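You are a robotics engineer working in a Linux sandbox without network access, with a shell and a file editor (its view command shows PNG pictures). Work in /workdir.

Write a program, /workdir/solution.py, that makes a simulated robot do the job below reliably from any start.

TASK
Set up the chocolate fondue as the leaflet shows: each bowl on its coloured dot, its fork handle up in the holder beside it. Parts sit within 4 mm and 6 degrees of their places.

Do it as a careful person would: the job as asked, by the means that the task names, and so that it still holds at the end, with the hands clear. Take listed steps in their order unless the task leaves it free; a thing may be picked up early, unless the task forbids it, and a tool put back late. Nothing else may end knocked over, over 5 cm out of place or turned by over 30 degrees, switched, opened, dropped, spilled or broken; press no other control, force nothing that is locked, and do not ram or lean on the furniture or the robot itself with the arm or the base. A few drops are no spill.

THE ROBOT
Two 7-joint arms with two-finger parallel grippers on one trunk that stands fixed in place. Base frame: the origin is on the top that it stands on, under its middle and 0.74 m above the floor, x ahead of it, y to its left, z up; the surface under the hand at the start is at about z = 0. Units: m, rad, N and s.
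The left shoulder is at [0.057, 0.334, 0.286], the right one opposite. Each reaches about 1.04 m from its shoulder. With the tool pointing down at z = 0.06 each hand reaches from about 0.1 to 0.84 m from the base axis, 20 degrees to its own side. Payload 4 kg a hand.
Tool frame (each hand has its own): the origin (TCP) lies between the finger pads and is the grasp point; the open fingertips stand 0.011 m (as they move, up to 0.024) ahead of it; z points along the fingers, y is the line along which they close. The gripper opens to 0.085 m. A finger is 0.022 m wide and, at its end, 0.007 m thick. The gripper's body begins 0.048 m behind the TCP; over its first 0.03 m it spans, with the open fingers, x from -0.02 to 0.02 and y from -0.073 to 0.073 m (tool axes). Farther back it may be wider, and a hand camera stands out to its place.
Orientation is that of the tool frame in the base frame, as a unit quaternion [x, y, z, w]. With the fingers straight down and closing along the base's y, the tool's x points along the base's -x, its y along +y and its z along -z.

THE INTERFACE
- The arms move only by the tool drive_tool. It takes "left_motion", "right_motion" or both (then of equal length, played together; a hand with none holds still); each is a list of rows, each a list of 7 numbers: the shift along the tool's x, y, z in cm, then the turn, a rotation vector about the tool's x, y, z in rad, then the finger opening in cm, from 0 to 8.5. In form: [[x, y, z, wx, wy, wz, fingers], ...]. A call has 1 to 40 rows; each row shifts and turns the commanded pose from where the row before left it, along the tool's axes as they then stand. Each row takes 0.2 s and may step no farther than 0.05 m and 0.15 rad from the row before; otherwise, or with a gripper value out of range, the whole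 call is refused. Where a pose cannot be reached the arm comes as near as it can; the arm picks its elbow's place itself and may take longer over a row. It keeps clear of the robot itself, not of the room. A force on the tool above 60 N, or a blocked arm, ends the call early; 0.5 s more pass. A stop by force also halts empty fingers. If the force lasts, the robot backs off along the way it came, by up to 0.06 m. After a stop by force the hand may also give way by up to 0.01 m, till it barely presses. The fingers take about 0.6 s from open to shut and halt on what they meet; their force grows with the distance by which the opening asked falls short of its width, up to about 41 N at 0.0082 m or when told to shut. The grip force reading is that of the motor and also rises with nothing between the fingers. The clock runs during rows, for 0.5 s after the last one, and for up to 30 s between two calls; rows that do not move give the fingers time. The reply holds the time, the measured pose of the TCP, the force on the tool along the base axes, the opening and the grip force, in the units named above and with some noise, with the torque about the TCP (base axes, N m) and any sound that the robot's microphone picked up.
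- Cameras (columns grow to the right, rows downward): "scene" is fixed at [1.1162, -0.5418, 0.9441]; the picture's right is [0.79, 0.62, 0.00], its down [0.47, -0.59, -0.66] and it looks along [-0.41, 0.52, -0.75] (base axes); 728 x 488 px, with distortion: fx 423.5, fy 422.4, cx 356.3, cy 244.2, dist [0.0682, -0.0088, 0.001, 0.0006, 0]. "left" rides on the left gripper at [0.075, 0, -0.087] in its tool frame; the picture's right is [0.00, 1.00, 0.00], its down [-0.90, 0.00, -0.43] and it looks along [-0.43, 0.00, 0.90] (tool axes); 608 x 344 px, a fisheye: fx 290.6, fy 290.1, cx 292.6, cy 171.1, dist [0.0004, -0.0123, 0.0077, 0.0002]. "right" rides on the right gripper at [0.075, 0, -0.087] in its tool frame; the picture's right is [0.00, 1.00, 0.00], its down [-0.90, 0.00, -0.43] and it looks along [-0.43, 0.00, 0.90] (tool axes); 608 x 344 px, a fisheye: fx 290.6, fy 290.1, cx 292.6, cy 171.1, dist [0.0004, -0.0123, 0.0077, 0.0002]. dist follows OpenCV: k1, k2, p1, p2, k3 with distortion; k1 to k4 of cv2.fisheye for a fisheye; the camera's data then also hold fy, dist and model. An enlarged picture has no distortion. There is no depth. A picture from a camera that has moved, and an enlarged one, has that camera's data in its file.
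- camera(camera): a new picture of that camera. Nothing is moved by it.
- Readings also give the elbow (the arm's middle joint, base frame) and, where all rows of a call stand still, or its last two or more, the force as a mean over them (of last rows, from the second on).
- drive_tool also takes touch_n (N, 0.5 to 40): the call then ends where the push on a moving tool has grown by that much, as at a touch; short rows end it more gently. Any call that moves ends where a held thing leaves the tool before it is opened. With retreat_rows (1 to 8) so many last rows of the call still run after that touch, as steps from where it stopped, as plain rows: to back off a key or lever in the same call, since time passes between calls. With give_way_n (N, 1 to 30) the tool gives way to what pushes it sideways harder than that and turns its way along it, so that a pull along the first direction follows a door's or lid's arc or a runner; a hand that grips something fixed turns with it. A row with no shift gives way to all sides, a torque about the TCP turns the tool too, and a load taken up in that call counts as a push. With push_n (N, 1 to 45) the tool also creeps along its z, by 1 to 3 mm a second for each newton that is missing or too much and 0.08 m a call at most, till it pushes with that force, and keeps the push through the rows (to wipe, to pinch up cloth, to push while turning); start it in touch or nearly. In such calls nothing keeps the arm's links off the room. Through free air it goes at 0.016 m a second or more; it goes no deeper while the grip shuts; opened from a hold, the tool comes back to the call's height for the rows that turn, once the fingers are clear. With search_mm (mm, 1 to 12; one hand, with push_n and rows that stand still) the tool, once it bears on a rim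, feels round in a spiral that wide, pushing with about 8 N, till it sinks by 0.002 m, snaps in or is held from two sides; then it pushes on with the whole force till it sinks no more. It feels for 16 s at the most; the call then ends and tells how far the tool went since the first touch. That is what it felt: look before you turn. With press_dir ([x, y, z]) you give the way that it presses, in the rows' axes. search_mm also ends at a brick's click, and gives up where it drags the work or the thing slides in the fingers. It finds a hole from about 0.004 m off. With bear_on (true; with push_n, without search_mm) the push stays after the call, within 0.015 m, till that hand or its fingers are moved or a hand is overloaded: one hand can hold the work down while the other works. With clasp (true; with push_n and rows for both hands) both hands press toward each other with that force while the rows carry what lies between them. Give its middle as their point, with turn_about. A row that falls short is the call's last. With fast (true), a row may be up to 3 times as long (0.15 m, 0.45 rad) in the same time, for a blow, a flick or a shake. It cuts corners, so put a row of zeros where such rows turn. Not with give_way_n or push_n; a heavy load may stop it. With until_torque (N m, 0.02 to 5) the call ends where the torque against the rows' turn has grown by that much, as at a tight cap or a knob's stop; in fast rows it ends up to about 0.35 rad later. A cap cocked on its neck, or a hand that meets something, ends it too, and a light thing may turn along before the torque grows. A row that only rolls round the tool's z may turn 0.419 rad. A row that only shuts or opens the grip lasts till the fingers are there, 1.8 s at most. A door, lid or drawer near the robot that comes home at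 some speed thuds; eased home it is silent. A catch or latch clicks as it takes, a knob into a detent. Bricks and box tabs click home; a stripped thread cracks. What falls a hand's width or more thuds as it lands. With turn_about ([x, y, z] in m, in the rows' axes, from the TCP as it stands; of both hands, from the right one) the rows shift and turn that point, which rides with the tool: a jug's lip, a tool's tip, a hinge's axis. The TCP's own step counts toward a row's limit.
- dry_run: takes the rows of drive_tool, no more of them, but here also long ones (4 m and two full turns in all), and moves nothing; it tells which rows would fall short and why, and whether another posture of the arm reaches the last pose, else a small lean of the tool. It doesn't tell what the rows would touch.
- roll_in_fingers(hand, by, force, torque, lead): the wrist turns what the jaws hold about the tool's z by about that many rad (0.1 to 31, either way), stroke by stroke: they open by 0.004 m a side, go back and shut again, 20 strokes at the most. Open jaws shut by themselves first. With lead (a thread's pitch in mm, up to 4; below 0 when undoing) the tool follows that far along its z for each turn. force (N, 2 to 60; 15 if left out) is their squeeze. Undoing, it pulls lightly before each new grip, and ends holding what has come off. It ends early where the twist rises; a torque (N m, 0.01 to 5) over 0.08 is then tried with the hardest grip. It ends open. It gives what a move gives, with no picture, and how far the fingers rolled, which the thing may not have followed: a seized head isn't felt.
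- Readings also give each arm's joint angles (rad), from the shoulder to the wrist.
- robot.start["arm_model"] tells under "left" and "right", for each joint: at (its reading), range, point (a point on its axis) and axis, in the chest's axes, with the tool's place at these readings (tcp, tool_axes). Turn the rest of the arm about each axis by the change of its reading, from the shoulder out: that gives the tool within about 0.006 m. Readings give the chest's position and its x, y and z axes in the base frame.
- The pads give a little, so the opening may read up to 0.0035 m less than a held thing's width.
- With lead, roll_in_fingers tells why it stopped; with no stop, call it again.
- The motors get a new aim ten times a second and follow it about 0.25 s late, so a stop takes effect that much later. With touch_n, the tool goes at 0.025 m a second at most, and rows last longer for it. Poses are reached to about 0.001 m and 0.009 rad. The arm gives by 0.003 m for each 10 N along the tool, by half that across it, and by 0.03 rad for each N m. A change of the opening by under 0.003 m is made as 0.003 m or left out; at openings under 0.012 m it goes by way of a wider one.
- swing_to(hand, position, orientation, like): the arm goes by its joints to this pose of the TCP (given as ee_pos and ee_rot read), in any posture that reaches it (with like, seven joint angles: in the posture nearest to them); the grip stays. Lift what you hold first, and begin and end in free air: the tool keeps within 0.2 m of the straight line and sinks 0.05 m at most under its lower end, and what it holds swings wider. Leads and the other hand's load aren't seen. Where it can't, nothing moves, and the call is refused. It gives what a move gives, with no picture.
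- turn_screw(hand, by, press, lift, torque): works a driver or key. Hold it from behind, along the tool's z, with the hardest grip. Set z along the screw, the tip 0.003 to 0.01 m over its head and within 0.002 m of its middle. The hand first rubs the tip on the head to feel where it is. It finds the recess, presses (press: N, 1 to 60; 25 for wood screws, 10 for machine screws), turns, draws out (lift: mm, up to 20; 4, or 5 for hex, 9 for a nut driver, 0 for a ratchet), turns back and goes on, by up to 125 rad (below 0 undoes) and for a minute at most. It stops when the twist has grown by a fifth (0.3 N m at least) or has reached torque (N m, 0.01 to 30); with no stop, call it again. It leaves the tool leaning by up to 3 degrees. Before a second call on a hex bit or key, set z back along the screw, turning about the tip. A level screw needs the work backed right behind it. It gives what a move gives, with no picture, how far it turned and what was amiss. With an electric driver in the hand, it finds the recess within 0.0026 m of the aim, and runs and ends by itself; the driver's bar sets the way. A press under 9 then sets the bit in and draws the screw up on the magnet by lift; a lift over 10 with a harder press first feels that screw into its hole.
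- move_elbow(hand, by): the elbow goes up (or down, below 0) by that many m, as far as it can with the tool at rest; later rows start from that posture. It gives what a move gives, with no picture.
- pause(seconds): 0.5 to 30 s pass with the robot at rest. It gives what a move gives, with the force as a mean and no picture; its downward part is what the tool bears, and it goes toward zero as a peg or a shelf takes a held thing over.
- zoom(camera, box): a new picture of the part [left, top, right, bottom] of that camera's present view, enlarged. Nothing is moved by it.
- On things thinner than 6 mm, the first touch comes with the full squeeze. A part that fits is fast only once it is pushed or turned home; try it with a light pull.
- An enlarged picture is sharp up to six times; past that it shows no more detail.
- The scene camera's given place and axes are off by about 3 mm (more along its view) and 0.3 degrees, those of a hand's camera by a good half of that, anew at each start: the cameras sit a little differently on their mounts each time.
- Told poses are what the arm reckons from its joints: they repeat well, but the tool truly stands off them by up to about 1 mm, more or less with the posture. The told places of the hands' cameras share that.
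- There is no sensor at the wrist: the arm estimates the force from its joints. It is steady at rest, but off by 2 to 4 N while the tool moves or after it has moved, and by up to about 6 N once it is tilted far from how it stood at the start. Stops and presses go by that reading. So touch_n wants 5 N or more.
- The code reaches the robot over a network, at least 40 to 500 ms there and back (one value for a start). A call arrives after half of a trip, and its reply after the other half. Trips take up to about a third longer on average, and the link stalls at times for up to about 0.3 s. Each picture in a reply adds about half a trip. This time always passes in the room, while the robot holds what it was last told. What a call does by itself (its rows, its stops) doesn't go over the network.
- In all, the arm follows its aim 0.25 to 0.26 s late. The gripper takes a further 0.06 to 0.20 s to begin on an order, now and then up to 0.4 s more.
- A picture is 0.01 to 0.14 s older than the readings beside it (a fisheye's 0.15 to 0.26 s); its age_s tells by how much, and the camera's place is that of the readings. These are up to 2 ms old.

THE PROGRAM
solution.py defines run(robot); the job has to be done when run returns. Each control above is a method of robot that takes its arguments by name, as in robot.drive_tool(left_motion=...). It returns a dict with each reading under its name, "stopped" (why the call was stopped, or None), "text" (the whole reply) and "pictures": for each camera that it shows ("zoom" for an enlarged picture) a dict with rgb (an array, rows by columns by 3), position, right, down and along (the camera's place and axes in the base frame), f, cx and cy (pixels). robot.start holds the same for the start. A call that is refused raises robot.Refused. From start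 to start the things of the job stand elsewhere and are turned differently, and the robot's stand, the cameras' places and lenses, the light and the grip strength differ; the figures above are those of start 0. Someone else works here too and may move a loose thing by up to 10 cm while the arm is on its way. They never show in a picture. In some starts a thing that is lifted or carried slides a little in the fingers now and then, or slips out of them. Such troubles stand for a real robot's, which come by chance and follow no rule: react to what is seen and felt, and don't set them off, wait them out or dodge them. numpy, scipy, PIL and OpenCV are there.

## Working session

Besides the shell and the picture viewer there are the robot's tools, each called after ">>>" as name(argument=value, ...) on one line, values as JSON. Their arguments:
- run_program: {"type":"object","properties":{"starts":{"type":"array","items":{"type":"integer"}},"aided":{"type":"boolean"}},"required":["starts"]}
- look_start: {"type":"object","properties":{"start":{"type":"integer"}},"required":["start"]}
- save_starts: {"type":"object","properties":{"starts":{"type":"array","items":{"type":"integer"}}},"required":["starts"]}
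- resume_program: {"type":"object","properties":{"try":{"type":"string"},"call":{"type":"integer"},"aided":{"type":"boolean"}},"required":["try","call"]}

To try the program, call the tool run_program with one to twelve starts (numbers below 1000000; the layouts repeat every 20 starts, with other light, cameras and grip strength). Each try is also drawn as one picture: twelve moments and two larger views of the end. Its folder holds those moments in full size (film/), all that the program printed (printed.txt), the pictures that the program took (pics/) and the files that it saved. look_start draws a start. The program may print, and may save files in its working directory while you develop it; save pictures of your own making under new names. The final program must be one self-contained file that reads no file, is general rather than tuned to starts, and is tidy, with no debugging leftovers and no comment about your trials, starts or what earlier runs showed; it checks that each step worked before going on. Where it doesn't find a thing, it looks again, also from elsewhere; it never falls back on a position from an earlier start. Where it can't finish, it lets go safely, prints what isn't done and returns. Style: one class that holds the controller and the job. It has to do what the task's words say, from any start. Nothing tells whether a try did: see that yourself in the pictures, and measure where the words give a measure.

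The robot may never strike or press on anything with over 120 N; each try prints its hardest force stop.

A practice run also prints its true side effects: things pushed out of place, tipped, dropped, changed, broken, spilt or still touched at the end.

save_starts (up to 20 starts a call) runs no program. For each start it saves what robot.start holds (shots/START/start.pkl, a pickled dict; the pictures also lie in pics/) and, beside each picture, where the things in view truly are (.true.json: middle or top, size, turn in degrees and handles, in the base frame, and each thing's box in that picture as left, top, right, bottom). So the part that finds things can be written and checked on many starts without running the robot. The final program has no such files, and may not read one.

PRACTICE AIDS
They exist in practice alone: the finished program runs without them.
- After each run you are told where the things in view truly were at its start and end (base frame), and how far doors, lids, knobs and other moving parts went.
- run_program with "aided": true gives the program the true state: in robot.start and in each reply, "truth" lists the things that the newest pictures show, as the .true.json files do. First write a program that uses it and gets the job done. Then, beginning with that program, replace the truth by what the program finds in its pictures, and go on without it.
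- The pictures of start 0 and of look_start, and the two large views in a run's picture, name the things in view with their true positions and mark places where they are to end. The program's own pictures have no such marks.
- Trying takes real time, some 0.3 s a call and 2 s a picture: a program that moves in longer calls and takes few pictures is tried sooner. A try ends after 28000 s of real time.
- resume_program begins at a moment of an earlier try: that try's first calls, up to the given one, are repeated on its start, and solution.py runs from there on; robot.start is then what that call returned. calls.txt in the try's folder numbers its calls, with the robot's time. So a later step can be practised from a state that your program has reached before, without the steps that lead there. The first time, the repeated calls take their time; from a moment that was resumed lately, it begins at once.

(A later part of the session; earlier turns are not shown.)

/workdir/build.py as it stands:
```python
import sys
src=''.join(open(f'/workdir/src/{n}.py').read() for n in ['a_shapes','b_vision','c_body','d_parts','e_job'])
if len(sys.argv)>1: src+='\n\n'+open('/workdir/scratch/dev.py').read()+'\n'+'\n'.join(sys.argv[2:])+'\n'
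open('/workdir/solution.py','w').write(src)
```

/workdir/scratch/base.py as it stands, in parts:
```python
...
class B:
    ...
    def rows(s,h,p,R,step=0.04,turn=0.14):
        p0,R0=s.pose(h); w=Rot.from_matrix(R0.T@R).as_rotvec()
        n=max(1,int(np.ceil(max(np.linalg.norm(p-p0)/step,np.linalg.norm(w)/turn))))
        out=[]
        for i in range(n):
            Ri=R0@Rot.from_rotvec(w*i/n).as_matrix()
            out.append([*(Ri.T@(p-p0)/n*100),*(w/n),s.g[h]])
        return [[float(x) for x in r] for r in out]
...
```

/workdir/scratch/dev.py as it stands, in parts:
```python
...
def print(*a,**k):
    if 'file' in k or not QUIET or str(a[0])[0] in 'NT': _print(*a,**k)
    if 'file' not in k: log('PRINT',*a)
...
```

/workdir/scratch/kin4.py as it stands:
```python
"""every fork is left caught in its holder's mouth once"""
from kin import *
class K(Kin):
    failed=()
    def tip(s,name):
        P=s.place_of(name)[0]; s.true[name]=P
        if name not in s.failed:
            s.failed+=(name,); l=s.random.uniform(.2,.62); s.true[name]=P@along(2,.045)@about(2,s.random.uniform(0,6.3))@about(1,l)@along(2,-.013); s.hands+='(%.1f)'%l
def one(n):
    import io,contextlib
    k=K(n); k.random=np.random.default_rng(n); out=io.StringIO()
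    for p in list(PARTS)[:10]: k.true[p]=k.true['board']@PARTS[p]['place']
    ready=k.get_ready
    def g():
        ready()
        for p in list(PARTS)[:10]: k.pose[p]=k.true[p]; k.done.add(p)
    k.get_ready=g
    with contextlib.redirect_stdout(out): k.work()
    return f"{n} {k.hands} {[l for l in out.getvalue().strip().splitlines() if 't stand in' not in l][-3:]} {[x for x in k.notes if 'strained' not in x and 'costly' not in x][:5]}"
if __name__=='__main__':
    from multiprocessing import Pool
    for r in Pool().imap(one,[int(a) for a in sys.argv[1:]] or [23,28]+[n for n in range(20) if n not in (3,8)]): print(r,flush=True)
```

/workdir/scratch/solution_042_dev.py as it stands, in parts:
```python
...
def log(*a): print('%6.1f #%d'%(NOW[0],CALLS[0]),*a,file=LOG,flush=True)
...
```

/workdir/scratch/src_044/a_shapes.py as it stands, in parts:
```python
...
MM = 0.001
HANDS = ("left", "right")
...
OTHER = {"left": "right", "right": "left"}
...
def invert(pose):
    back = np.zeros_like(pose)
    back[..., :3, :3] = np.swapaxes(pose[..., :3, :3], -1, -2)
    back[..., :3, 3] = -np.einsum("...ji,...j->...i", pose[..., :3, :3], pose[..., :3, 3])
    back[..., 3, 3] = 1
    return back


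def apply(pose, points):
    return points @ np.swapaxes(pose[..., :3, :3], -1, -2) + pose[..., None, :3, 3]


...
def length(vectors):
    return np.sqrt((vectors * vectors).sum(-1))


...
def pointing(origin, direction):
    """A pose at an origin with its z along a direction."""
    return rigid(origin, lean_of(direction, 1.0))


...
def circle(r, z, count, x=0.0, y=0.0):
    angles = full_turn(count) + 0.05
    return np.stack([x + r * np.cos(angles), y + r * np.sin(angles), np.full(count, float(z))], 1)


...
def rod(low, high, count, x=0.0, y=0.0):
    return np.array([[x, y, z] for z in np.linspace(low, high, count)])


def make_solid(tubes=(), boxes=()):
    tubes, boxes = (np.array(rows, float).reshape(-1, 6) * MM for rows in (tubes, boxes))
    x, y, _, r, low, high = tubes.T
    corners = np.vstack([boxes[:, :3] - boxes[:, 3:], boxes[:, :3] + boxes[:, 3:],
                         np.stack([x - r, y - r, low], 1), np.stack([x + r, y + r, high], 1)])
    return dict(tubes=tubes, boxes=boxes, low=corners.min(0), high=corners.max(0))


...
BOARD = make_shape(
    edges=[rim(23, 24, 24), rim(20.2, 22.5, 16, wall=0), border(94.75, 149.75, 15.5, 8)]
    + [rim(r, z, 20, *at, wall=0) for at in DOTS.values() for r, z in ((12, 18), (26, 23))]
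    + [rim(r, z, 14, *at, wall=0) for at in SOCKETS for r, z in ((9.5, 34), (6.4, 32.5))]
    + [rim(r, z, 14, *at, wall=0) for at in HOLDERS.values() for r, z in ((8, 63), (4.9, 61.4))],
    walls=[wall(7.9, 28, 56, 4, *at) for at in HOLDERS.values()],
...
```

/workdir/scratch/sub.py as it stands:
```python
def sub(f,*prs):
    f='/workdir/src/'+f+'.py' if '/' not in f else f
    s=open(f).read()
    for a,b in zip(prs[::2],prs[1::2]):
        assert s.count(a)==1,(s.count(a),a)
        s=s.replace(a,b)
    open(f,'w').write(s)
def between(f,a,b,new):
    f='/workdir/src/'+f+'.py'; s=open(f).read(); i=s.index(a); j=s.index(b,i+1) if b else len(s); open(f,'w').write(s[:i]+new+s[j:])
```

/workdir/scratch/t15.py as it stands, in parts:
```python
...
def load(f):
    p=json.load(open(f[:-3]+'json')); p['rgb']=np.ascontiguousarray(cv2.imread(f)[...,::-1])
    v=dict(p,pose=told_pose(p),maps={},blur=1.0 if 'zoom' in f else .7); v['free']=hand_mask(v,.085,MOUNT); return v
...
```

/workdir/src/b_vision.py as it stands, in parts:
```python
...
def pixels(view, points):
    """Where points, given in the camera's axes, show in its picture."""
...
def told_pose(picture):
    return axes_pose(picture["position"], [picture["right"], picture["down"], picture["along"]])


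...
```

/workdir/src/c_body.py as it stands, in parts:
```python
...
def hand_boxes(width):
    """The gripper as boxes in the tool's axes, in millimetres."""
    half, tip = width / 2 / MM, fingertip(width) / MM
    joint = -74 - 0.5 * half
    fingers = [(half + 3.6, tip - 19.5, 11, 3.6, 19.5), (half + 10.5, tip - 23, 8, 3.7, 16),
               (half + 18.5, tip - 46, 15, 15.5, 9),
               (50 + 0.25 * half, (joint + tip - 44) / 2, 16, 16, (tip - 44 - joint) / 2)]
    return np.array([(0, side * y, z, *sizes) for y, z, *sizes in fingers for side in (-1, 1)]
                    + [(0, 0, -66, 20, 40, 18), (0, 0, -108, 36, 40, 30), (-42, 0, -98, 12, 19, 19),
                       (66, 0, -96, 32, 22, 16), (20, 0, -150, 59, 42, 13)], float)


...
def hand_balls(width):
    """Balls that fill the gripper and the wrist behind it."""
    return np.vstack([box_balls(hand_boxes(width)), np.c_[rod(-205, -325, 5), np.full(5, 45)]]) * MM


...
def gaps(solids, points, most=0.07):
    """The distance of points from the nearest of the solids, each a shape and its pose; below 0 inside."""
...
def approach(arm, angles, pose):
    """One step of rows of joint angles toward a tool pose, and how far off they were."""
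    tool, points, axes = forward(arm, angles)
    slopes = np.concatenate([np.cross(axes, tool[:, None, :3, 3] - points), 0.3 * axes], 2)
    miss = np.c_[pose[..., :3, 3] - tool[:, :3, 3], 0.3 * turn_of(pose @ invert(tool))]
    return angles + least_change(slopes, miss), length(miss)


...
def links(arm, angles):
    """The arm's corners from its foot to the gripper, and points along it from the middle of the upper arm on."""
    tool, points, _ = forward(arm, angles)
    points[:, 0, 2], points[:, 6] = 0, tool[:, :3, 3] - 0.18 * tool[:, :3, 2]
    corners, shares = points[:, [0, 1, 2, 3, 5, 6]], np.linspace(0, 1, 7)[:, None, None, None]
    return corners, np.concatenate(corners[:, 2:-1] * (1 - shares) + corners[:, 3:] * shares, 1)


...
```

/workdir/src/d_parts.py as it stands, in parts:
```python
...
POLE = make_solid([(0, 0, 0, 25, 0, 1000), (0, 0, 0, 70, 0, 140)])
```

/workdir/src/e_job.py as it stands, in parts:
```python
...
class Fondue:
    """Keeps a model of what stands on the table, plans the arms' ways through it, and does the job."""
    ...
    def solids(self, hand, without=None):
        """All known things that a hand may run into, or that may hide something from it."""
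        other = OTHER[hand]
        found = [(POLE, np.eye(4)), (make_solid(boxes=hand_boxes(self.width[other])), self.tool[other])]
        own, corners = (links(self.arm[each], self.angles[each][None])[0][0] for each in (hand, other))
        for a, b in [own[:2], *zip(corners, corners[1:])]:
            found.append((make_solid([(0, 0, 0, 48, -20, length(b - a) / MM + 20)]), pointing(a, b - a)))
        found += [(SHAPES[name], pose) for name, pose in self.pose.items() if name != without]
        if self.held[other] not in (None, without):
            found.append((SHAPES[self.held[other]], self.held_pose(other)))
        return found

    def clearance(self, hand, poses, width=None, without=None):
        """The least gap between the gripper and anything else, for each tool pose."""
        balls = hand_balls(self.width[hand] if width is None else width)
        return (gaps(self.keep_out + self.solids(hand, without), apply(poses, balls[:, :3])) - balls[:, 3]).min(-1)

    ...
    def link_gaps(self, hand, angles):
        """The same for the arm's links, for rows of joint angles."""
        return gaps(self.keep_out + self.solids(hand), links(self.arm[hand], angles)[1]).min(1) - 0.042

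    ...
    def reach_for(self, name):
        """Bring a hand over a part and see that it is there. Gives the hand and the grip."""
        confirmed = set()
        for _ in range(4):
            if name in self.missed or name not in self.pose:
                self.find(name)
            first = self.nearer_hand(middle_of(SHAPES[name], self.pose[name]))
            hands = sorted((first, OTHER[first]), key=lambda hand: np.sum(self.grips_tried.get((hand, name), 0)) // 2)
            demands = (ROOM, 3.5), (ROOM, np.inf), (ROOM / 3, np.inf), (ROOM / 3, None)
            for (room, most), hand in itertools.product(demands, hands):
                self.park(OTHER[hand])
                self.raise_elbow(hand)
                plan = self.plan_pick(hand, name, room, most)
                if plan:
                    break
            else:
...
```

View /workdir/scratch/a.png

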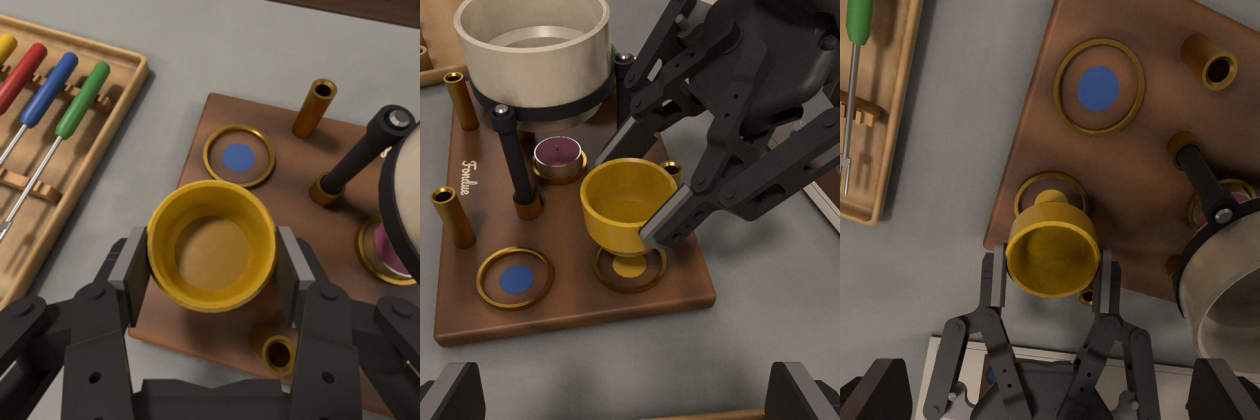

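```bash
cd /workdir; awk '/#137 PUT/{f=1} f' runs/046_start641/log.txt | head -32 | cut -c1-170; for s in 655 641 646; do grep " m[0-9]* leg . \[[0-9]*, [0-9]*, [0-9]*\]" runs/046_start$s/log.txt | cut -c1-150; done; grep -l "meet the other arm" runs/*/log.txt; grep -h "would meet" runs/*/log.txt | cut -c1-200 | head
```

```text
 373.7 #137 PUT right leg 2
 376.3 #138    drive r 8  [510.0, -59.0, 136.0] err [0.6, 0.2, 1.1] 0.010 w11.6 F [0.7, 0.6, -0.6] 
 380.5 #140    drive l 13  [494.0, 34.0, 221.0] err [0.7, -0.1, -0.6] 0.002 w85.3 F [-2.0, -0.8, -1.4] 
 383.7 #142    drive l 8  [525.0, 34.0, 222.0] err [-0.3, 0.2, 0.3] 0.003 w85.3 F [-1.3, 0.5, -1.5] 
 383.7 #143   m135 board [33] e0.89 p0.49 s0.36 d [-0.1, -0.2, -0.1] [0.0, 0.0, -0.0] err[0.6, 0.6, -0.8] tilt 0
 383.7 #143   holder 34 e0.84 s0.64 [-0.3, 0.2, 0.1]
 383.7 #143   holder 35 e0.89 s0.60 [-0.3, -0.2, 0.2]
 383.7 #143   m136 leg 2 [33, 34, 35] e0.63 p0.58 s0.76 d [0.0, -0.4, 0.1] [0.1, 0.2, 0.0] err[1.1, 0.4, 0.5] tilt 1
 383.7 #143   m137 leg 2 [33, 34, 35] e0.64 p0.58 s0.76 d [0.0, -0.4, 0.1] [0.1, 0.2, 0.0] err[1.1, 0.4, 0.4] tilt 1
 388.5 #144    drive r 7 {'touch_n': 8} [508.0, -58.0, 120.0] err [-0.8, 0.0, -0.2] 0.010 w11.6 F [0.7, 1.0, 1.0] 
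 390.1 #145    drive r 4 {'touch_n': 8} [509.0, -59.0, 114.0] err [-0.0, -0.2, -0.4] 0.004 w11.6 F [0.6, 1.2, 0.5] 
 391.6 #146    drive r 3 {'touch_n': 8} [509.0, -59.0, 110.0] err [0.1, -0.2, -0.4] 0.004 w11.6 F [0.2, 1.0, 0.5] 
 393.7 #147    stopped: stopped in row 6 (right hand): the force on the tool changed by as much as was asked; the commanded pose now l
 393.7 #147    drive r 12 {'touch_n': 8} [509.0, -58.0, 104.0] err [0.7, 0.1, 23.1] 0.004 w11.6 F [0.7, 0.5, -1.3] 
 395.4 #148    drive r 4  [509.0, -58.0, 127.0] err [-0.7, 0.3, 0.4] 0.006 w11.6 F [0.0, 1.1, -2.3] 
 398.6 #150    drive l 8  [493.0, 34.0, 216.0] err [-0.4, -0.2, -0.2] 0.003 w85.3 F [0.5, -0.1, -1.8] 
 401.8 #152    drive l 8  [525.0, 34.0, 217.0] err [0.2, 0.2, 0.5] 0.008 w85.3 F [-0.8, 0.6, -1.9] 
 401.8 #153   m138 board [36] e0.87 p0.49 s0.34 d [0.2, 0.0, 0.0] [-0.0, 0.0, 0.0] err[0.8, 0.6, -0.8] tilt 0
 401.8 #153   holder 37 e0.86 s0.64 [-0.5, -0.2, -0.1]
 401.8 #153   holder 38 e0.89 s0.61 [-0.5, -0.2, 0.1]
 401.8 #153   m139 leg 2 [36, 37, 38] e0.64 p0.60 s0.76 d [0.4, -0.1, -0.1] [-0.1, -0.2, -0.0] err[0.6, 0.9, 0.4] tilt 0
 401.8 #153   m140 leg 2 [36, 37, 38] e0.64 p0.60 s0.76 d [0.4, -0.1, -0.1] [-0.1, -0.2, -0.0] err[0.6, 0.9, 0.4] tilt 0
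 406.0 #154    drive r 4 {'touch_n': 10} [509.0, -59.0, 120.0] err [0.5, -0.2, 0.0] 0.004 w11.6 F [0.1, 1.5, 0.4] 
 407.7 #155    drive r 4 {'touch_n': 10} [508.0, -58.0, 114.0] err [-0.5, -0.0, -0.7] 0.004 w11.6 F [0.1, 0.9, 0.7] 
 409.1 #156    drive r 3 {'touch_n': 10} [509.0, -58.0, 111.0] err [-0.1, 0.1, 0.4] 0.006 w11.6 F [-0.2, 0.5, 0.7] 
 412.3 #157    stopped: stopped in row 11 (right hand): the force on the tool changed by as much as was asked; the commanded pose now 
 412.3 #157    drive r 12 {'touch_n': 10} [509.0, -59.0, 91.0] err [0.3, -0.2, 9.4] 0.003 w11.6 F [0.1, 1.9, 2.0] 
 413.5 #158    drive r 1  [509.0, -59.0, 90.0] err [0.0, 0.0, -0.2] 0.000 w21.6 F [0.5, 2.2, 1.7] 
 415.6 #159    drive r 6  [510.0, -59.0, 135.0] err [0.5, -0.3, -0.1] 0.000 w21.6 F [-0.1, 1.2, -1.3] 
 415.6 #159 CHECK right leg 2
 421.9 #160    drive r 26  [517.0, -98.0, 167.0] err [-1.0, -0.2, -0.0] 0.005 w21.6 F [-0.6, 2.4, -0.5] [0.0, 0.7, -0.6, 1.5, 0.2, 1.0, 1.2]
 423.7 #161    drive r 1  [517.0, -98.0, 167.0] err [0.1, 0.1, 0.1] 0.003 w84.8 F [-0.5, 2.4, -0.5] 
 202.6 #79   m177 leg 1 [24, 25, 26] e0.69 p0.71 s0.86 d [0.3, -0.2, -0.7] [0.2, -0.3, -0.0] err[0.1, 0.8, 0.1] tilt 0
 202.6 #79   m178 leg 1 [24, 25, 26] e0.68 p0.71 s0.86 d [0.2, -0.2, -0.7] [0.2, -0.3, -0.0] err[0.1, 0.7, 0.0] tilt 0
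 260.1 #109   m184 leg 2 [30, 31, 32] e0.68 p0.53 s0.85 d [-0.5, 0.1, -0.3] [0.4, 0.3, -0.0] err[-0.5, 0.7, -0.8] tilt 1
 260.1 #109   m185 leg 2 [30, 31, 32] e0.68 p0.53 s0.85 d [-0.5, 0.1, -0.3] [0.4, 0.3, -0.0] err[-0.4, 0.7, -0.8] tilt 1
 361.4 #133   m247 leg 2 [36, 37, 38] e0.51 p0.43 s0.86 d [2.3, -1.5, -0.1] [-1.3, 0.1, 0.2] err[1.1, 0.2, 16.4] tilt 0
 361.4 #133   m248 leg 2 [36, 37, 38] e0.71 p0.69 s0.86 d [0.8, -1.3, -15.9] [-0.7, 0.4, 0.1] err[-0.2, -0.2, 0.7] tilt 0
 361.4 #133   m249 leg 2 [36, 37, 38] e0.70 p0.69 s0.96 d [0.2, 0.0, -0.2] [0.0, -0.3, -0.0] err[-0.2, -0.2, 0.5] tilt 0
 473.7 #163   m299 leg 2 [44, 45, 46] e0.66 p0.33 s0.82 d [-0.2, -0.0, 0.1] [0.2, 0.1, -0.0] err[0.2, 0.1, -0.0] tilt 1
 473.7 #163   m300 leg 2 [44, 45, 46] e0.66 p0.33 s0.82 d [-0.2, -0.0, 0.1] [0.2, 0.1, -0.0] err[0.2, 0.1, -0.0] tilt 1
 538.8 #190   m306 leg 3 [50, 51, 52] e0.67 p0.59 s0.76 d [-0.0, -0.8, 0.9] [0.1, 0.1, 0.0] err[-0.2, -0.2, -0.1] tilt 0
 538.8 #190   m307 leg 3 [50, 51, 52] e0.67 p0.59 s0.76 d [-0.0, -0.8, 0.9] [0.1, 0.1, 0.0] err[-0.2, -0.2, -0.1] tilt 0
 226.6 #93   m72 leg 1 [21, 22, 23] e0.75 p0.52 s0.78 d [0.2, -0.5, -0.3] [-0.2, -0.1, -0.0] err[0.6, 0.7, 0.1] tilt 0
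 226.6 #93   m73 leg 1 [21, 22, 23] e0.75 p0.52 s0.78 d [0.1, -0.5, -0.3] [-0.3, -0.1, -0.0] err[0.6, 0.7, 0.1] tilt 0
 287.3 #119   m79 leg 2 [27, 28, 29] e0.65 p0.63 s0.77 d [0.9, -0.6, 0.0] [-0.8, -0.3, 0.0] err[0.9, 0.4, -0.2] tilt 1
 287.3 #119   m80 leg 2 [27, 28, 29] e0.65 p0.63 s0.77 d [0.9, -0.6, 0.0] [-0.8, -0.3, 0.0] err[0.9, 0.4, -0.2] tilt 1
 383.7 #143   m136 leg 2 [33, 34, 35] e0.63 p0.58 s0.76 d [0.0, -0.4, 0.1] [0.1, 0.2, 0.0] err[1.1, 0.4, 0.5] tilt 1
 383.7 #143   m137 leg 2 [33, 34, 35] e0.64 p0.58 s0.76 d [0.0, -0.4, 0.1] [0.1, 0.2, 0.0] err[1.1, 0.4, 0.4] tilt 1
 401.8 #153   m139 leg 2 [36, 37, 38] e0.64 p0.60 s0.76 d [0.4, -0.1, -0.1] [-0.1, -0.2, -0.0] err[0.6, 0.9, 0.4] tilt 0
 401.8 #153   m140 leg 2 [36, 37, 38] e0.64 p0.60 s0.76 d [0.4, -0.1, -0.1] [-0.1, -0.2, -0.0] err[0.6, 0.9, 0.4] tilt 0
 481.7 #188   m145 leg 3 [42, 43, 44] e0.65 p0.58 s0.99 d [-0.2, 0.1, 1.4] [-0.1, 0.4, 0.0] err[0.5, 0.7, -0.4] tilt 0
 481.7 #188   m146 leg 3 [42, 43, 44] e0.65 p0.58 s0.99 d [-0.2, 0.1, 1.4] [-0.1, 0.3, 0.0] err[0.5, 0.7, -0.4] tilt 0
 206.7 #86   m94 leg 1 [24, 25, 26] e0.72 p0.63 s0.84 d [0.4, 1.2, 0.1] [0.4, -0.5, -0.0] err[-0.6, 1.2, 0.4] tilt 1
 206.7 #86   m95 leg 1 [24, 25, 26] e0.72 p0.63 s0.84 d [0.5, 1.3, 0.2] [0.4, -0.5, -0.0] err[-0.5, 1.2, 0.5] tilt 1
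 265.1 #112   m102 leg 2 [30, 31, 32] e0.67 p0.72 s0.76 d [-0.1, -1.0, -0.7] [0.1, 0.1, 0.0] err[-0.8, 0.5, -0.8] tilt 0
 265.1 #112   m103 leg 2 [30, 31, 32] e0.66 p0.72 s0.76 d [-0.0, -1.2, -0.8] [0.2, 0.0, 0.0] err[-0.8, 0.3, -0.9] tilt 0
 476.9 #166   m214 leg 2 [41, 42, 43] e0.62 p0.62 s0.69 d [0.4, -0.3, 1.7] [-0.6, 0.1, -0.0] err[0.3, 1.0, 0.4] tilt 0
 476.9 #166   m215 leg 2 [41, 42, 43] e0.62 p0.62 s0.69 d [0.5, 0.0, 1.7] [-0.5, 0.0, -0.0] err[0.3, 1.1, 0.4] tilt 0
 540.0 #192   m220 leg 3 [47, 48, 49] e0.66 p0.65 s0.77 d [0.5, 0.7, 0.4] [-0.2, -0.3, 0.0] err[-0.8, 0.4, -0.4] tilt 0
 540.0 #192   m221 leg 3 [47, 48, 49] e0.65 p0.65 s0.77 d [0.5, 0.7, 0.4] [-0.2, -0.4, 0.0] err[-0.8, 0.4, -0.4] tilt 0
runs/027_start28/log.txt
runs/036_start28/log.txt
runs/046_start646/log.txt
runs/046_start655/log.txt
1172.8 #482    TEXT right hand out of reach, approached as far as the arm can: row 19 (row 19: the arm would meet the other arm; short by 0.004 m and 0.035 rad)
1756.2 #391    TEXT left hand out of reach, approached as far as the arm can: row 24 (row 24: the arm would meet the other arm; short by 0.012 m and 0.0 rad)
 374.1 #136    TEXT right hand out of reach, approached as far as the arm can: row 3 (row 3: the arm would meet the other arm; short by 0.006 m and 0.052 rad)
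 371.2 #138    TEXT left hand out of reach, approached as far as the arm can: row 4 (row 4: the arm would meet the other arm; short by 0.008 m and 0.0 rad)
```

```bash
cd /workdir/scratch; cat > t22.py <<'EOF'
from vt import *
def seg(T,a=-.3,b=0): return apply(T,rod(a,b,61))
for run in ('046_start646','046_start655','046_start641'):
    D=pickle.load(open(f'/workdir/runs/{run}/dev.pkl','rb')); rows=[]
    for v in D['views']:
        h=v['hand']; A,B=v['tool'][h],v['tool'][OTHER[h]]
        b=hand_balls(.085); S=[(make_solid(boxes=hand_boxes(.012)),B),(make_solid([(0,0,0,48,-330,-160)]),B)]
        g=gaps(S,apply(A,b[:,:3]),.2)-b[:,3]; d=length(seg(A)[:,None]-seg(B)); i,k=np.unravel_index(d.argmin(),d.shape)
        camA=apply(A,np.array([[.075,0,-.087]]))[0]; camB=apply(B,np.array([[.075,0,-.087]]))[0]
        if v['width']>.08: rows.append((round(g.min()*1000),v['call'],np.round(b[g.argmin(),:3]*1000).tolist(),'axis',round(d.min()*1000),-300+5*int(i),-300+5*int(k),'camA-B',round(1000*length(seg(B)-camA).min()),'camB-A',round(1000*length(seg(A)-camB).min())))
    print(run); [print('  ',r) for r in sorted(rows)[:8]]
EOF
python3 t22.py 2>&1 | tail -40 | cut -c1-200; sed -n 395,402p ../runs/046_start655/log.txt | cut -c1-170
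```

```text
046_start646
   (-5, 69, [-6.0, 68.0, -35.0], 'axis', 90, -50, 0, 'camA-B', 138, 'camB-A', 200)
   (-4, 304, [6.0, 68.0, -35.0], 'axis', 96, -45, 0, 'camA-B', 134, 'camB-A', 205)
   (-4, 329, [-14.0, 74.0, -35.0], 'axis', 90, -45, 0, 'camA-B', 142, 'camB-A', 200)
   (-3, 71, [-6.0, -68.0, -35.0], 'axis', 98, -50, 0, 'camA-B', 127, 'camB-A', 208)
   (-3, 356, [-6.0, -68.0, -35.0], 'axis', 95, -45, 0, 'camA-B', 128, 'camB-A', 205)
   (17, 293, [2.0, -46.0, 2.0], 'axis', 98, 0, -110, 'camA-B', 209, 'camB-A', 33)
   (18, 291, [2.0, -46.0, 7.0], 'axis', 98, 0, -110, 'camA-B', 209, 'camB-A', 32)
   (20, 331, [96.0, -20.0, -82.0], 'axis', 115, -45, 0, 'camA-B', 64, 'camB-A', 227)
046_start655
   (-3, 504, [-6.0, 68.0, -35.0], 'axis', 89, -40, 0, 'camA-B', 140, 'camB-A', 199)
   (16, 163, [-10.0, 43.0, 10.0], 'axis', 80, 0, -90, 'camA-B', 188, 'camB-A', 150)
   (19, 172, [-52.0, -17.0, -81.0], 'axis', 78, -50, 0, 'camA-B', 157, 'camB-A', 188)
   (20, 55, [-52.0, -17.0, -81.0], 'axis', 76, -50, 0, 'camA-B', 155, 'camB-A', 187)
   (20, 57, [96.0, -20.0, -82.0], 'axis', 110, -50, 0, 'camA-B', 72, 'camB-A', 221)
   (24, 493, [-10.0, 43.0, 10.0], 'axis', 89, 0, -115, 'camA-B', 197, 'camB-A', 136)
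   (24, 495, [-10.0, 43.0, 10.0], 'axis', 89, 0, -115, 'camA-B', 197, 'camB-A', 136)
   (29, 161, [-10.0, 43.0, 10.0], 'axis', 87, 0, -85, 'camA-B', 199, 'camB-A', 162)
046_start641
   (-8, 68, [-6.0, 68.0, -35.0], 'axis', 90, -50, 0, 'camA-B', 121, 'camB-A', 200)
   (-8, 104, [6.0, -68.0, -35.0], 'axis', 93, -45, 0, 'camA-B', 130, 'camB-A', 202)
   (-7, 66, [-6.0, -68.0, -35.0], 'axis', 86, -50, 0, 'camA-B', 135, 'camB-A', 195)
   (-7, 199, [6.0, -68.0, -35.0], 'axis', 94, -45, 0, 'camA-B', 131, 'camB-A', 203)
   (-5, 164, [6.0, -68.0, -35.0], 'axis', 94, -40, 0, 'camA-B', 134, 'camB-A', 203)
   (21, 361, [-52.0, 17.0, -81.0], 'axis', 72, -40, 0, 'camA-B', 154, 'camB-A', 183)
   (22, 93, [-10.0, 43.0, 10.0], 'axis', 92, 0, -85, 'camA-B', 204, 'camB-A', 128)
   (25, 395, [-14.0, 75.0, -27.0], 'axis', 105, -20, 0, 'camA-B', 176, 'camB-A', 219)
 339.4 #123    drive r 4  [483.0, -336.0, 101.0] err [1.0, -0.0, -0.7] 0.008 w20.4 F [0.1, -1.3, 1.6] 
 341.6 #124    drive r 7 {'touch_n': 9} [478.0, -336.0, 84.0] err [-0.3, 0.2, 0.3] 0.008 w20.4 F [0.6, -1.7, 1.2] 
 343.4 #125    drive r 5 {'touch_n': 9} [476.0, -336.0, 72.0] err [-0.3, -0.0, -0.4] 0.005 w20.4 F [1.2, 0.1, 1.3] 
 344.7 #126    drive r 1  [476.0, -336.0, 72.0] err [0.0, 0.0, 0.1] 0.000 w12.0 F [1.2, 0.1, 1.5] 
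 346.9 #127    drive r 7  [477.0, -336.0, 127.0] err [0.4, 0.0, 0.2] 0.000 w12.0 F [0.5, -0.8, -0.7] 
 346.9 #127 PUT right leg 2
 350.8 #128    drive r 15  [609.0, -56.0, 134.0] err [-0.7, 0.5, -0.5] 0.006 w12.0 F [-0.2, -2.6, 0.6] [0.5, 1.0, 0.2, 0.8, -0.2, 1.5, -0.3]
 357.7 #130    drive l 20  [511.0, -59.0, 220.0] err [-0.4, -1.2, 0.4] 0.001 w85.2 F [-1.3, 4.9, -0.2] [1.0, 0.5, 0.0, 1.6, 0.7, 0.7, 1.7]
```

```bash
cd /workdir/scratch; cat > t23.py <<'EOF'
from vt import *
class R: start=pickle.load(open('/workdir/shots/606/start.pkl','rb'))
j=Fondue(R)
def show(run,call,q,mover,stop):
    D=pickle.load(open(f'/workdir/runs/{run}/dev.pkl','rb')); v=[v for v in D['views'] if v['call']==call][0]
    for h in HANDS:
        T=v['tool'][h].copy()
        if h==mover and stop: T[:3,3]=np.array(stop)/1000
        a=np.array([q[h]])
        for _ in range(10): a=approach(j.arm[h],a,T)[0]
        j.tool[h]=T; j.angles[h]=a[0]; j.width[h]=.085 if h==mover else .012
    j.keep_out=[]
    print(run,call,'hand gap',np.round(1000*j.clearance(mover,j.tool[mover][None])),'link gap',np.round(1000*j.link_gaps(mover,j.angles[mover][None])))
    P={}
    for h in HANDS:
        c=np.vstack([links(j.arm[h],j.angles[h][None])[0][0],j.tool[h][:3,3]]); P[h]=np.concatenate([np.linspace(a,b,20,endpoint=False) for a,b in zip(c,c[1:])]+[c[-1:]])
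        print('  ',h,np.round(c*1000).astype(int).tolist()[2:],'x',np.round(j.tool[h][:3,0],2))
    d=length(P[mover][:,None]-P[OTHER[mover]]); i,k=np.unravel_index(d.argmin(),d.shape); print('   min',round(1000*d.min()),i/20,k/20)
    print('   ',np.round(1000*d[40:].min(1)[::5]).astype(int))
show('046_start646',135,dict(left=[0.7,1.0,0.3,0.8,-0.4,1.6,-0.4],right=[2.0,0.7,1.3,1.9,-0.2,0.8,2.1]),'right',[393,-21,223])
show('046_start655',137,dict(right=[0.5,1.0,0.2,0.8,-0.2,1.5,-0.3],left=[0.9,0.5,0,1.5,0.7,0.9,1.8]),'left',[512,-59,271])
show('046_start655',137,dict(right=[0.5,1.0,0.2,0.8,-0.2,1.5,-0.3],left=[0.9,0.5,0,1.5,0.7,0.9,1.8]),'left',None)
EOF
python3 t23.py 2>&1 | tail -40 | cut -c1-200
```

```text
046_start646 135 hand gap [15.] link gap [-14.]
   left [[200, 219, 397], [329, 95, 507], [591, -58, 424], [546, -56, 302], [484, -51, 134]] x [ 0.94 -0.07 -0.35]
   right [[18, -200, 446], [-38, -71, 603], [229, 39, 479], [298, 14, 372], [393, -21, 223]] x [-0.78  0.28 -0.56]
   min 108 4.15 2.8
    [430 415 405 403 407 330 253 179 110 109 118 134 153 176 193 157 120]
046_start655 137 hand gap [18.] link gap [21.]
   left [[128, 260, 473], [181, 179, 660], [337, -59, 527], [410, -59, 420], [512, -59, 271]] x [-0.83  0.   -0.56]
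   right [[221, -259, 402], [373, -172, 518], [661, -62, 457], [639, -60, 329], [609, -58, 152]] x [ 0.99 -0.   -0.17]
   min 111 4.45 3.15
    [498 472 451 435 424 346 269 192 119 112 111 115 123 141 163 147 115]
046_start655 137 hand gap [25.] link gap [28.]
   left [[133, 250, 467], [191, 159, 648], [338, -59, 476], [411, -59, 369], [513, -59, 220]] x [-0.83  0.   -0.56]
   right [[221, -259, 402], [373, -172, 518], [661, -62, 457], [639, -60, 329], [609, -58, 152]] x [ 0.99 -0.   -0.17]
   min 106 6.0 5.7
    [487 459 433 414 400 324 251 182 125 128 136 147 161 183 169 138 106]
```

```bash
cd /workdir/scratch; cat > ed.py <<'EOF'
from sub import *
sub('c_body',
'''               (half + 18.5, tip - 46, 15, 15.5, 9),
''','''               (half + 18.5, tip - 46, 15, 15.5, 9), (half + 4, tip - 53, 19.5, 10, 14),
''')
sub('e_job',
'''        for a, b in [own[:2], *zip(corners, corners[1:])]:
            found.append((make_solid([(0, 0, 0, 48, -20, length(b - a) / MM + 20)]), pointing(a, b - a)))
''','''        for (a, b), radius in zip([own[:2], *zip(corners, corners[1:])], (48, 48, 48, 58, 58, 58)):
            found.append((make_solid([(0, 0, 0, radius, -20, length(b - a) / MM + 20)]), pointing(a, b - a)))
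''',
'(hand, name), 0)) // 2)','(hand, name), 0)) // 3)')
EOF
python3 ed.py; cat > t24.py <<'EOF'
from vt import *
D=pickle.load(open('/workdir/runs/046_start655/dev.pkl','rb')); T=D['views'][86]['tool']['right'].copy(); B=D['meas'][399]['result']['pose']
for z in (56,53):
    T[:3,3]=[.528,.0985,z/1000]; b=hand_balls(.0556); g=gaps([(BOARD,B)],apply(T,b[:,:3]))-b[:,3]; print(z,round(1000*g.min(),1),np.round(b[g.argmin()]*1000))
EOF
python3 t24.py; (OMP_NUM_THREADS=1 OPENBLAS_NUM_THREADS=1 nohup sh -c 'TIPS=1 python3 kin.py > k1n.txt 2>&1; python3 kin4.py > k4n.txt 2>&1' >/dev/null 2>&1 &); python3 -c "
import cv2
a=cv2.imread('/workdir/shots/606/pics/000_scene.png'); print(a.shape); cv2.imwrite('a.png',a)"; grep -c . k1.txt; grep -o "^[0-9]* \|sw [0-9]*\|up.'\] .*" k1.txt | tr '\n' ' ' | cut -c1-1500
```

```text
56 -3.0 [-10.  32. -30.  10.]
53 -6.0 [-10.  32. -30.  10.]
(488, 728, 3)
20
23  sw 6 up.'] [] 28  sw 4 up.'] [] 0  sw 2 up.'] [] 1  sw 5 up.'] [] 2  sw 6 up.'] [] 4  sw 6 up.'] [] 5  sw 4 up.'] [] 6  sw 5 up.'] [] 7  sw 5 up.'] [] 9  sw 11 up.'] [] 10  sw 4 up.'] [] 11  sw 9 up.'] [] 12  sw 6 up.'] [] 13  sw 1 up.'] [] 14  sw 4 up.'] ['tight left None None'] 15  sw 7 up.'] [] 16  sw 2 up.'] [] 17  sw 5 up.'] [] 18  sw 3 up.'] [] 19  sw 7 up.'] ['tight left None None'] 
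```

View /workdir/scratch/a.png

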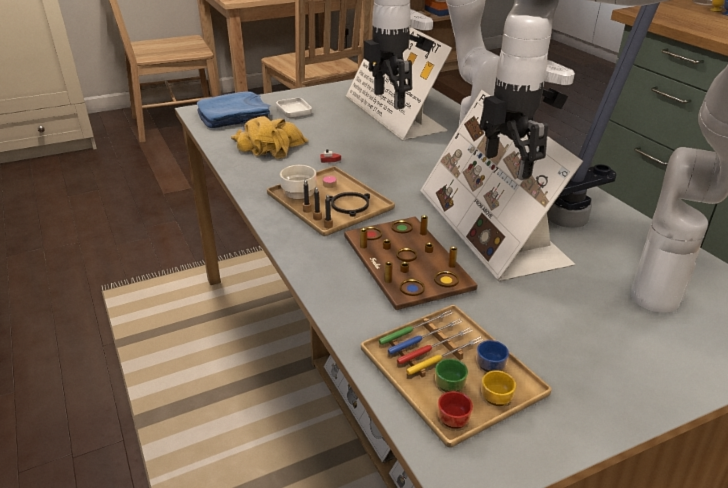

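```bash
cd /workdir/scratch; cat > t25.py <<'EOF'
from vt import *
import re
class R: start=pickle.load(open('/workdir/shots/606/start.pkl','rb'))
j=Fondue(R); out=[]
for f in sorted(glob.glob('/workdir/runs/0[34]*/log.txt')):
    last=''
    for l in open(f):
        if re.search(r'#\d+ [A-Z]{3}',l): last=l.strip()[-28:]
        m=re.search(r'#(\d+) +drive (.) .*F (\[.*?\]) (\[.*\])',l)
        if m:
            h='left' if m[2]=='l' else 'right'; q=np.array(eval(m[4])); P=links(j.arm[h],q[None])[1]
            out.append((round(1000*(gaps([(POLE,np.eye(4))],P,.3).min()-.042)),f.split('/')[3],m[1],h,m[3],m[4],last))
print(len(out)); [print(o) for o in sorted(out)[:14]]
EOF
python3 t25.py | cut -c1-200
```

```text
5206
(-41, '038_start19', '409', 'right', '[-1.8, -0.5, -1.1]', '[1.7, 0.9, 1.1, 1.9, 0.8, 0.2, -1.8]', '7.5 #405 PUT left green fork')
(-17, '041_start12', '106', 'right', '[-2.8, 2.2, -0.4]', '[1.9, 0.7, 1.0, 2.0, 0.6, 0.7, -2.0]', ' tilt 6 board [480.0, -10.0]')
(-13, '046_start646', '133', 'right', '[-0.1, -0.8, -1.9]', '[2.0, 0.7, 1.3, 1.9, -0.2, 0.8, 2.1]', '356.7 #130 PUT left leg 2')
(-8, '040_start9', '920', 'right', '[2.2, 3.2, -0.6]', '[1.6, 1.0, 0.8, 1.3, 0.4, 0.9, -1.7]', '2424.1 #906 TAKE blue fork')
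(-7, '039_start14', '407', 'right', '[-2.3, -0.3, 2.9]', '[1.6, 1.1, 0.8, 1.2, 0.1, 1.8, -2.2]', ' STAND_FORK right green fork')
(-4, '038_start515', '286', 'right', '[0.9, -0.4, -1.6]', '[1.6, 0.8, 0.8, 1.9, 0.9, 0.6, -2.1]', '531.5 #274 TAKE red fork')
(-4, '042_start4', '89', 'right', '[-1.9, -0.3, -4.9]', '[1.7, 0.7, 0.6, 1.8, 0.8, 0.9, -2.1]', '1 tilt 1 board [500.0, 45.0]')
(-3, '034_start10', '212', 'right', '[-1.6, 2.5, 0.4]', '[1.6, 0.8, 0.9, 2.0, 0.5, 0.3, -1.7]', '489.2 #211 PUT right leg 2')
(-2, '041_start17', '113', 'right', '[0.1, 0.5, 3.6]', '[1.7, 0.7, 0.7, 1.8, 0.8, 0.9, -2.0]', '4 tilt 7 board [508.0, 40.0]')
(-2, '042_start0', '502', 'left', '[2.7, 0.9, 0.7]', '[1.7, 0.7, 0.8, 1.9, 0.8, 0.7, -2.0]', '-109 off 2.9 true 2.9 tilt 1')
(4, '031_start23', '385', 'right', '[-1.4, -0.6, -2.1]', '[1.6, 0.5, 0.1, 2.0, 1.2, 1.0, -2.3]', '5 #382 CHECK right blue fork')
(4, '038_start515', '464', 'right', '[-1.7, -1.6, -0.2]', '[1.6, 0.5, 0.1, 1.9, 1.2, 1.0, -2.2]', '#461 CHECK right yellow fork')
(6, '034_start28', '51', 'left', '[1.3, 0.5, 0.7]', '[1.6, 0.7, 0.3, 1.5, -0.2, 0.9, -1.3]', '121.1 #49 TAKE tealight')
(10, '036_start28', '391', 'left', '[1.4, -1.7, -0.3]', '[1.5, 0.5, -0.1, 1.2, 0.0, 1.4, -1.2]', '1662.1 #377 FIND leg 2')
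```

```bash
cd /workdir/scratch; cat > t26.py <<'EOF'
from vt import *
class R: start=pickle.load(open('/workdir/shots/19/start.pkl','rb'))
j=Fondue(R)
for q in ([1.7, 0.9, 1.1, 1.9, 0.8, 0.2, -1.8],[1.9, 0.7, 1.0, 2.0, 0.6, 0.7, -2.0],[2.0, 0.7, 1.3, 1.9, -0.2, 0.8, 2.1],[1.6, 1.0, 0.8, 1.3, 0.4, 0.9, -1.7],[1.6, 0.5, 0.1, 2.0, 1.2, 1.0, -2.3]):
    C,P=links(j.arm['right'],np.array([q])); g=gaps([(POLE,np.eye(4))],P,.3)[0]; print(np.round(P[0,g.argmin()]*1000),np.round(C[0,2:5]*1000).tolist())
s=R.start['pictures']['scene']; v=dict(s); im=np.ascontiguousarray(s['rgb'][...,::-1])
for z in np.arange(0,1,.1):
    p=pixels(v,apply(invert(told_pose(s)),np.array([[0,0,z]])))[0]; cv2.circle(im,tuple(int(x) for x in p),2,(0,0,255),-1)
D=pickle.load(open('/workdir/runs/038_start19/dev.pkl','rb')); best=[]
for v in D['views']:
    if v.get('model')=='fisheye':
        c=apply(invert(v['pose']),rod(0,1,21)); p=pixels(v,c); ok=(c[:,2]>0)&(p[:,0]>0)&(p[:,0]<608)&(p[:,1]>0)&(p[:,1]<344); best.append((np.flatnonzero(ok).max() if ok.any() else -1,v['id']))
print(sorted(best)[-3:]); cv2.imwrite('a.png',im)
EOF
python3 t26.py | cut -c1-200; grep -n "#40[5-9]\|#41[0-3]" ../runs/038_start19/log.txt | cut -c1-200; ls ../runs/038_start19/ ../runs/038_start19/film | head -30; python3 - <<'EOF'
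import json
T=json.load(open('/workdir/shots/19/pics/000_scene.true.json'))
print([t['name'] for t in T['things']], list(T))
EOF
```

```text
[ 26.   2. 543.] [[50.0, -165.0, 417.0], [26.0, 2.0, 543.0], [285.0, 43.0, 370.0]]
[ 14. -48. 571.] [[27.0, -198.0, 447.0], [-21.0, -67.0, 604.0], [191.0, 46.0, 401.0]]
[ 41. -35. 560.] [[14.0, -202.0, 447.0], [-46.0, -75.0, 604.0], [213.0, 44.0, 471.0]]
[ 58.  -3. 491.] [[67.0, -153.0, 400.0], [57.0, 27.0, 510.0], [264.0, 220.0, 373.0]]
[ 71.  -2. 487.] [[69.0, -229.0, 471.0], [60.0, -128.0, 655.0], [76.0, 60.0, 403.0]]
[(np.int64(3), 100), (np.int64(4), 13), (np.int64(5), 94)]
735: 827.5 #405    drive l 7  [616.0, 231.0, 97.0] err [-0.5, -0.3, 1.1] 0.000 w11.6 F [-0.2, -0.3, 0.8] 
736: 827.5 #405 PUT left green fork
737: 834.1 #406    drive l 29  [663.0, 68.0, 213.0] err [-0.2, 0.9, -0.3] 0.007 w11.6 F [-1.4, 3.5, -1.3] [-0.2, 1.1, -0.2, 1.4, -1.4, 1.3, 2.4]
738: 837.4 #407    drive r 13  [641.0, -93.0, 197.0] err [0.5, -0.1, -0.2] 0.003 w84.8 F [-3.1, 1.4, 1.7] 
739: 845.5 #409    drive r 35  [522.0, 47.0, 198.0] err [0.2, -1.0, 0.9] 0.003 w84.8 F [-1.8, -0.5, -1.1] [1.7, 0.9, 1.1, 1.9, 0.8, 0.2, -1.8]
740: 845.5 #410   m259 board [82, 83] e0.33 p0.22 s0.14 d [-0.6, 0.7, 0.3] [0.0, -0.0, 0.1] err[-0.3, -0.3, -0.4] tilt 0
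741: 845.5 #410   holder 82 e0.83 s0.99 [-1.1, 1.1, 0.6]
742: 845.5 #410   holder 83 e0.87 s0.99 [-0.3, 0.6, -0.2]
743: 845.5 #410   m260 green fork [82, 83] e0.79 p0.65 s0.62 d [0.0, -1.9, 0.9] [-0.5, 0.0, -0.0] err[0.2, -1.3, 0.6] tilt 1
744: 848.7 #411    drive l 7 {'touch_n': 8} [663.0, 68.0, 198.0] err [-0.2, -0.4, -0.2] 0.002 w11.6 F [-0.8, 4.3, -1.9] 
745: 850.1 #412    drive l 4 {'touch_n': 8} [664.0, 68.0, 192.0] err [0.7, -0.1, 0.1] 0.003 w11.6 F [-0.7, 3.7, -0.1] 
746: 851.5 #413    drive l 4 {'touch_n': 8} [662.0, 69.0, 188.0] err [-0.5, 0.5, 0.0] 0.011 w11.6 F [-0.7, 3.6, -0.1] 
../runs/038_start19/:
calls.txt
dev.pkl
film
film.png
log.txt
pics
printed.txt
solution.py

../runs/038_start19/film:
00_0s.png
01_42s.png
02_95s.png
03_140s.png
04_197s.png
05_286s.png
06_361s.png
07_500s.png
08_689s.png
09_849s.png
10_1016s.png
11_1175s.png
['fondue board', 'black leg', 'black leg', 'black leg', 'pink tealight', 'pot ring', 'fondue pot', 'red dip bowl', 'red fondue fork', 'green dip bowl', 'green fondue fork', 'yellow dip bowl', 'yellow fondue fork', 'blue dip bowl', 'blue fondue fork', 'fondue set leaflet'] ['time_s', 'things']
```

View /workdir/scratch/a.png

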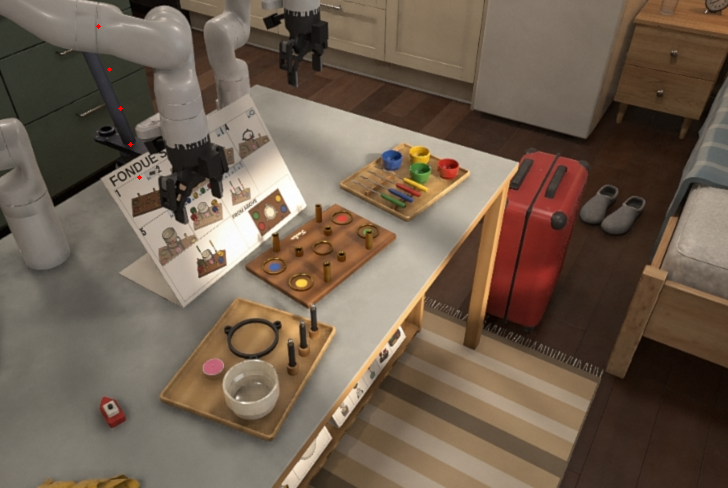

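```bash
cd /workdir; python3 build.py; python3 -c "import solution"; cp solution.py scratch/solution_047.py; mkdir -p scratch/src_047; cp src/* scratch/src_047/; awk 'length>120' solution.py | wc -l
```

```text
0
```

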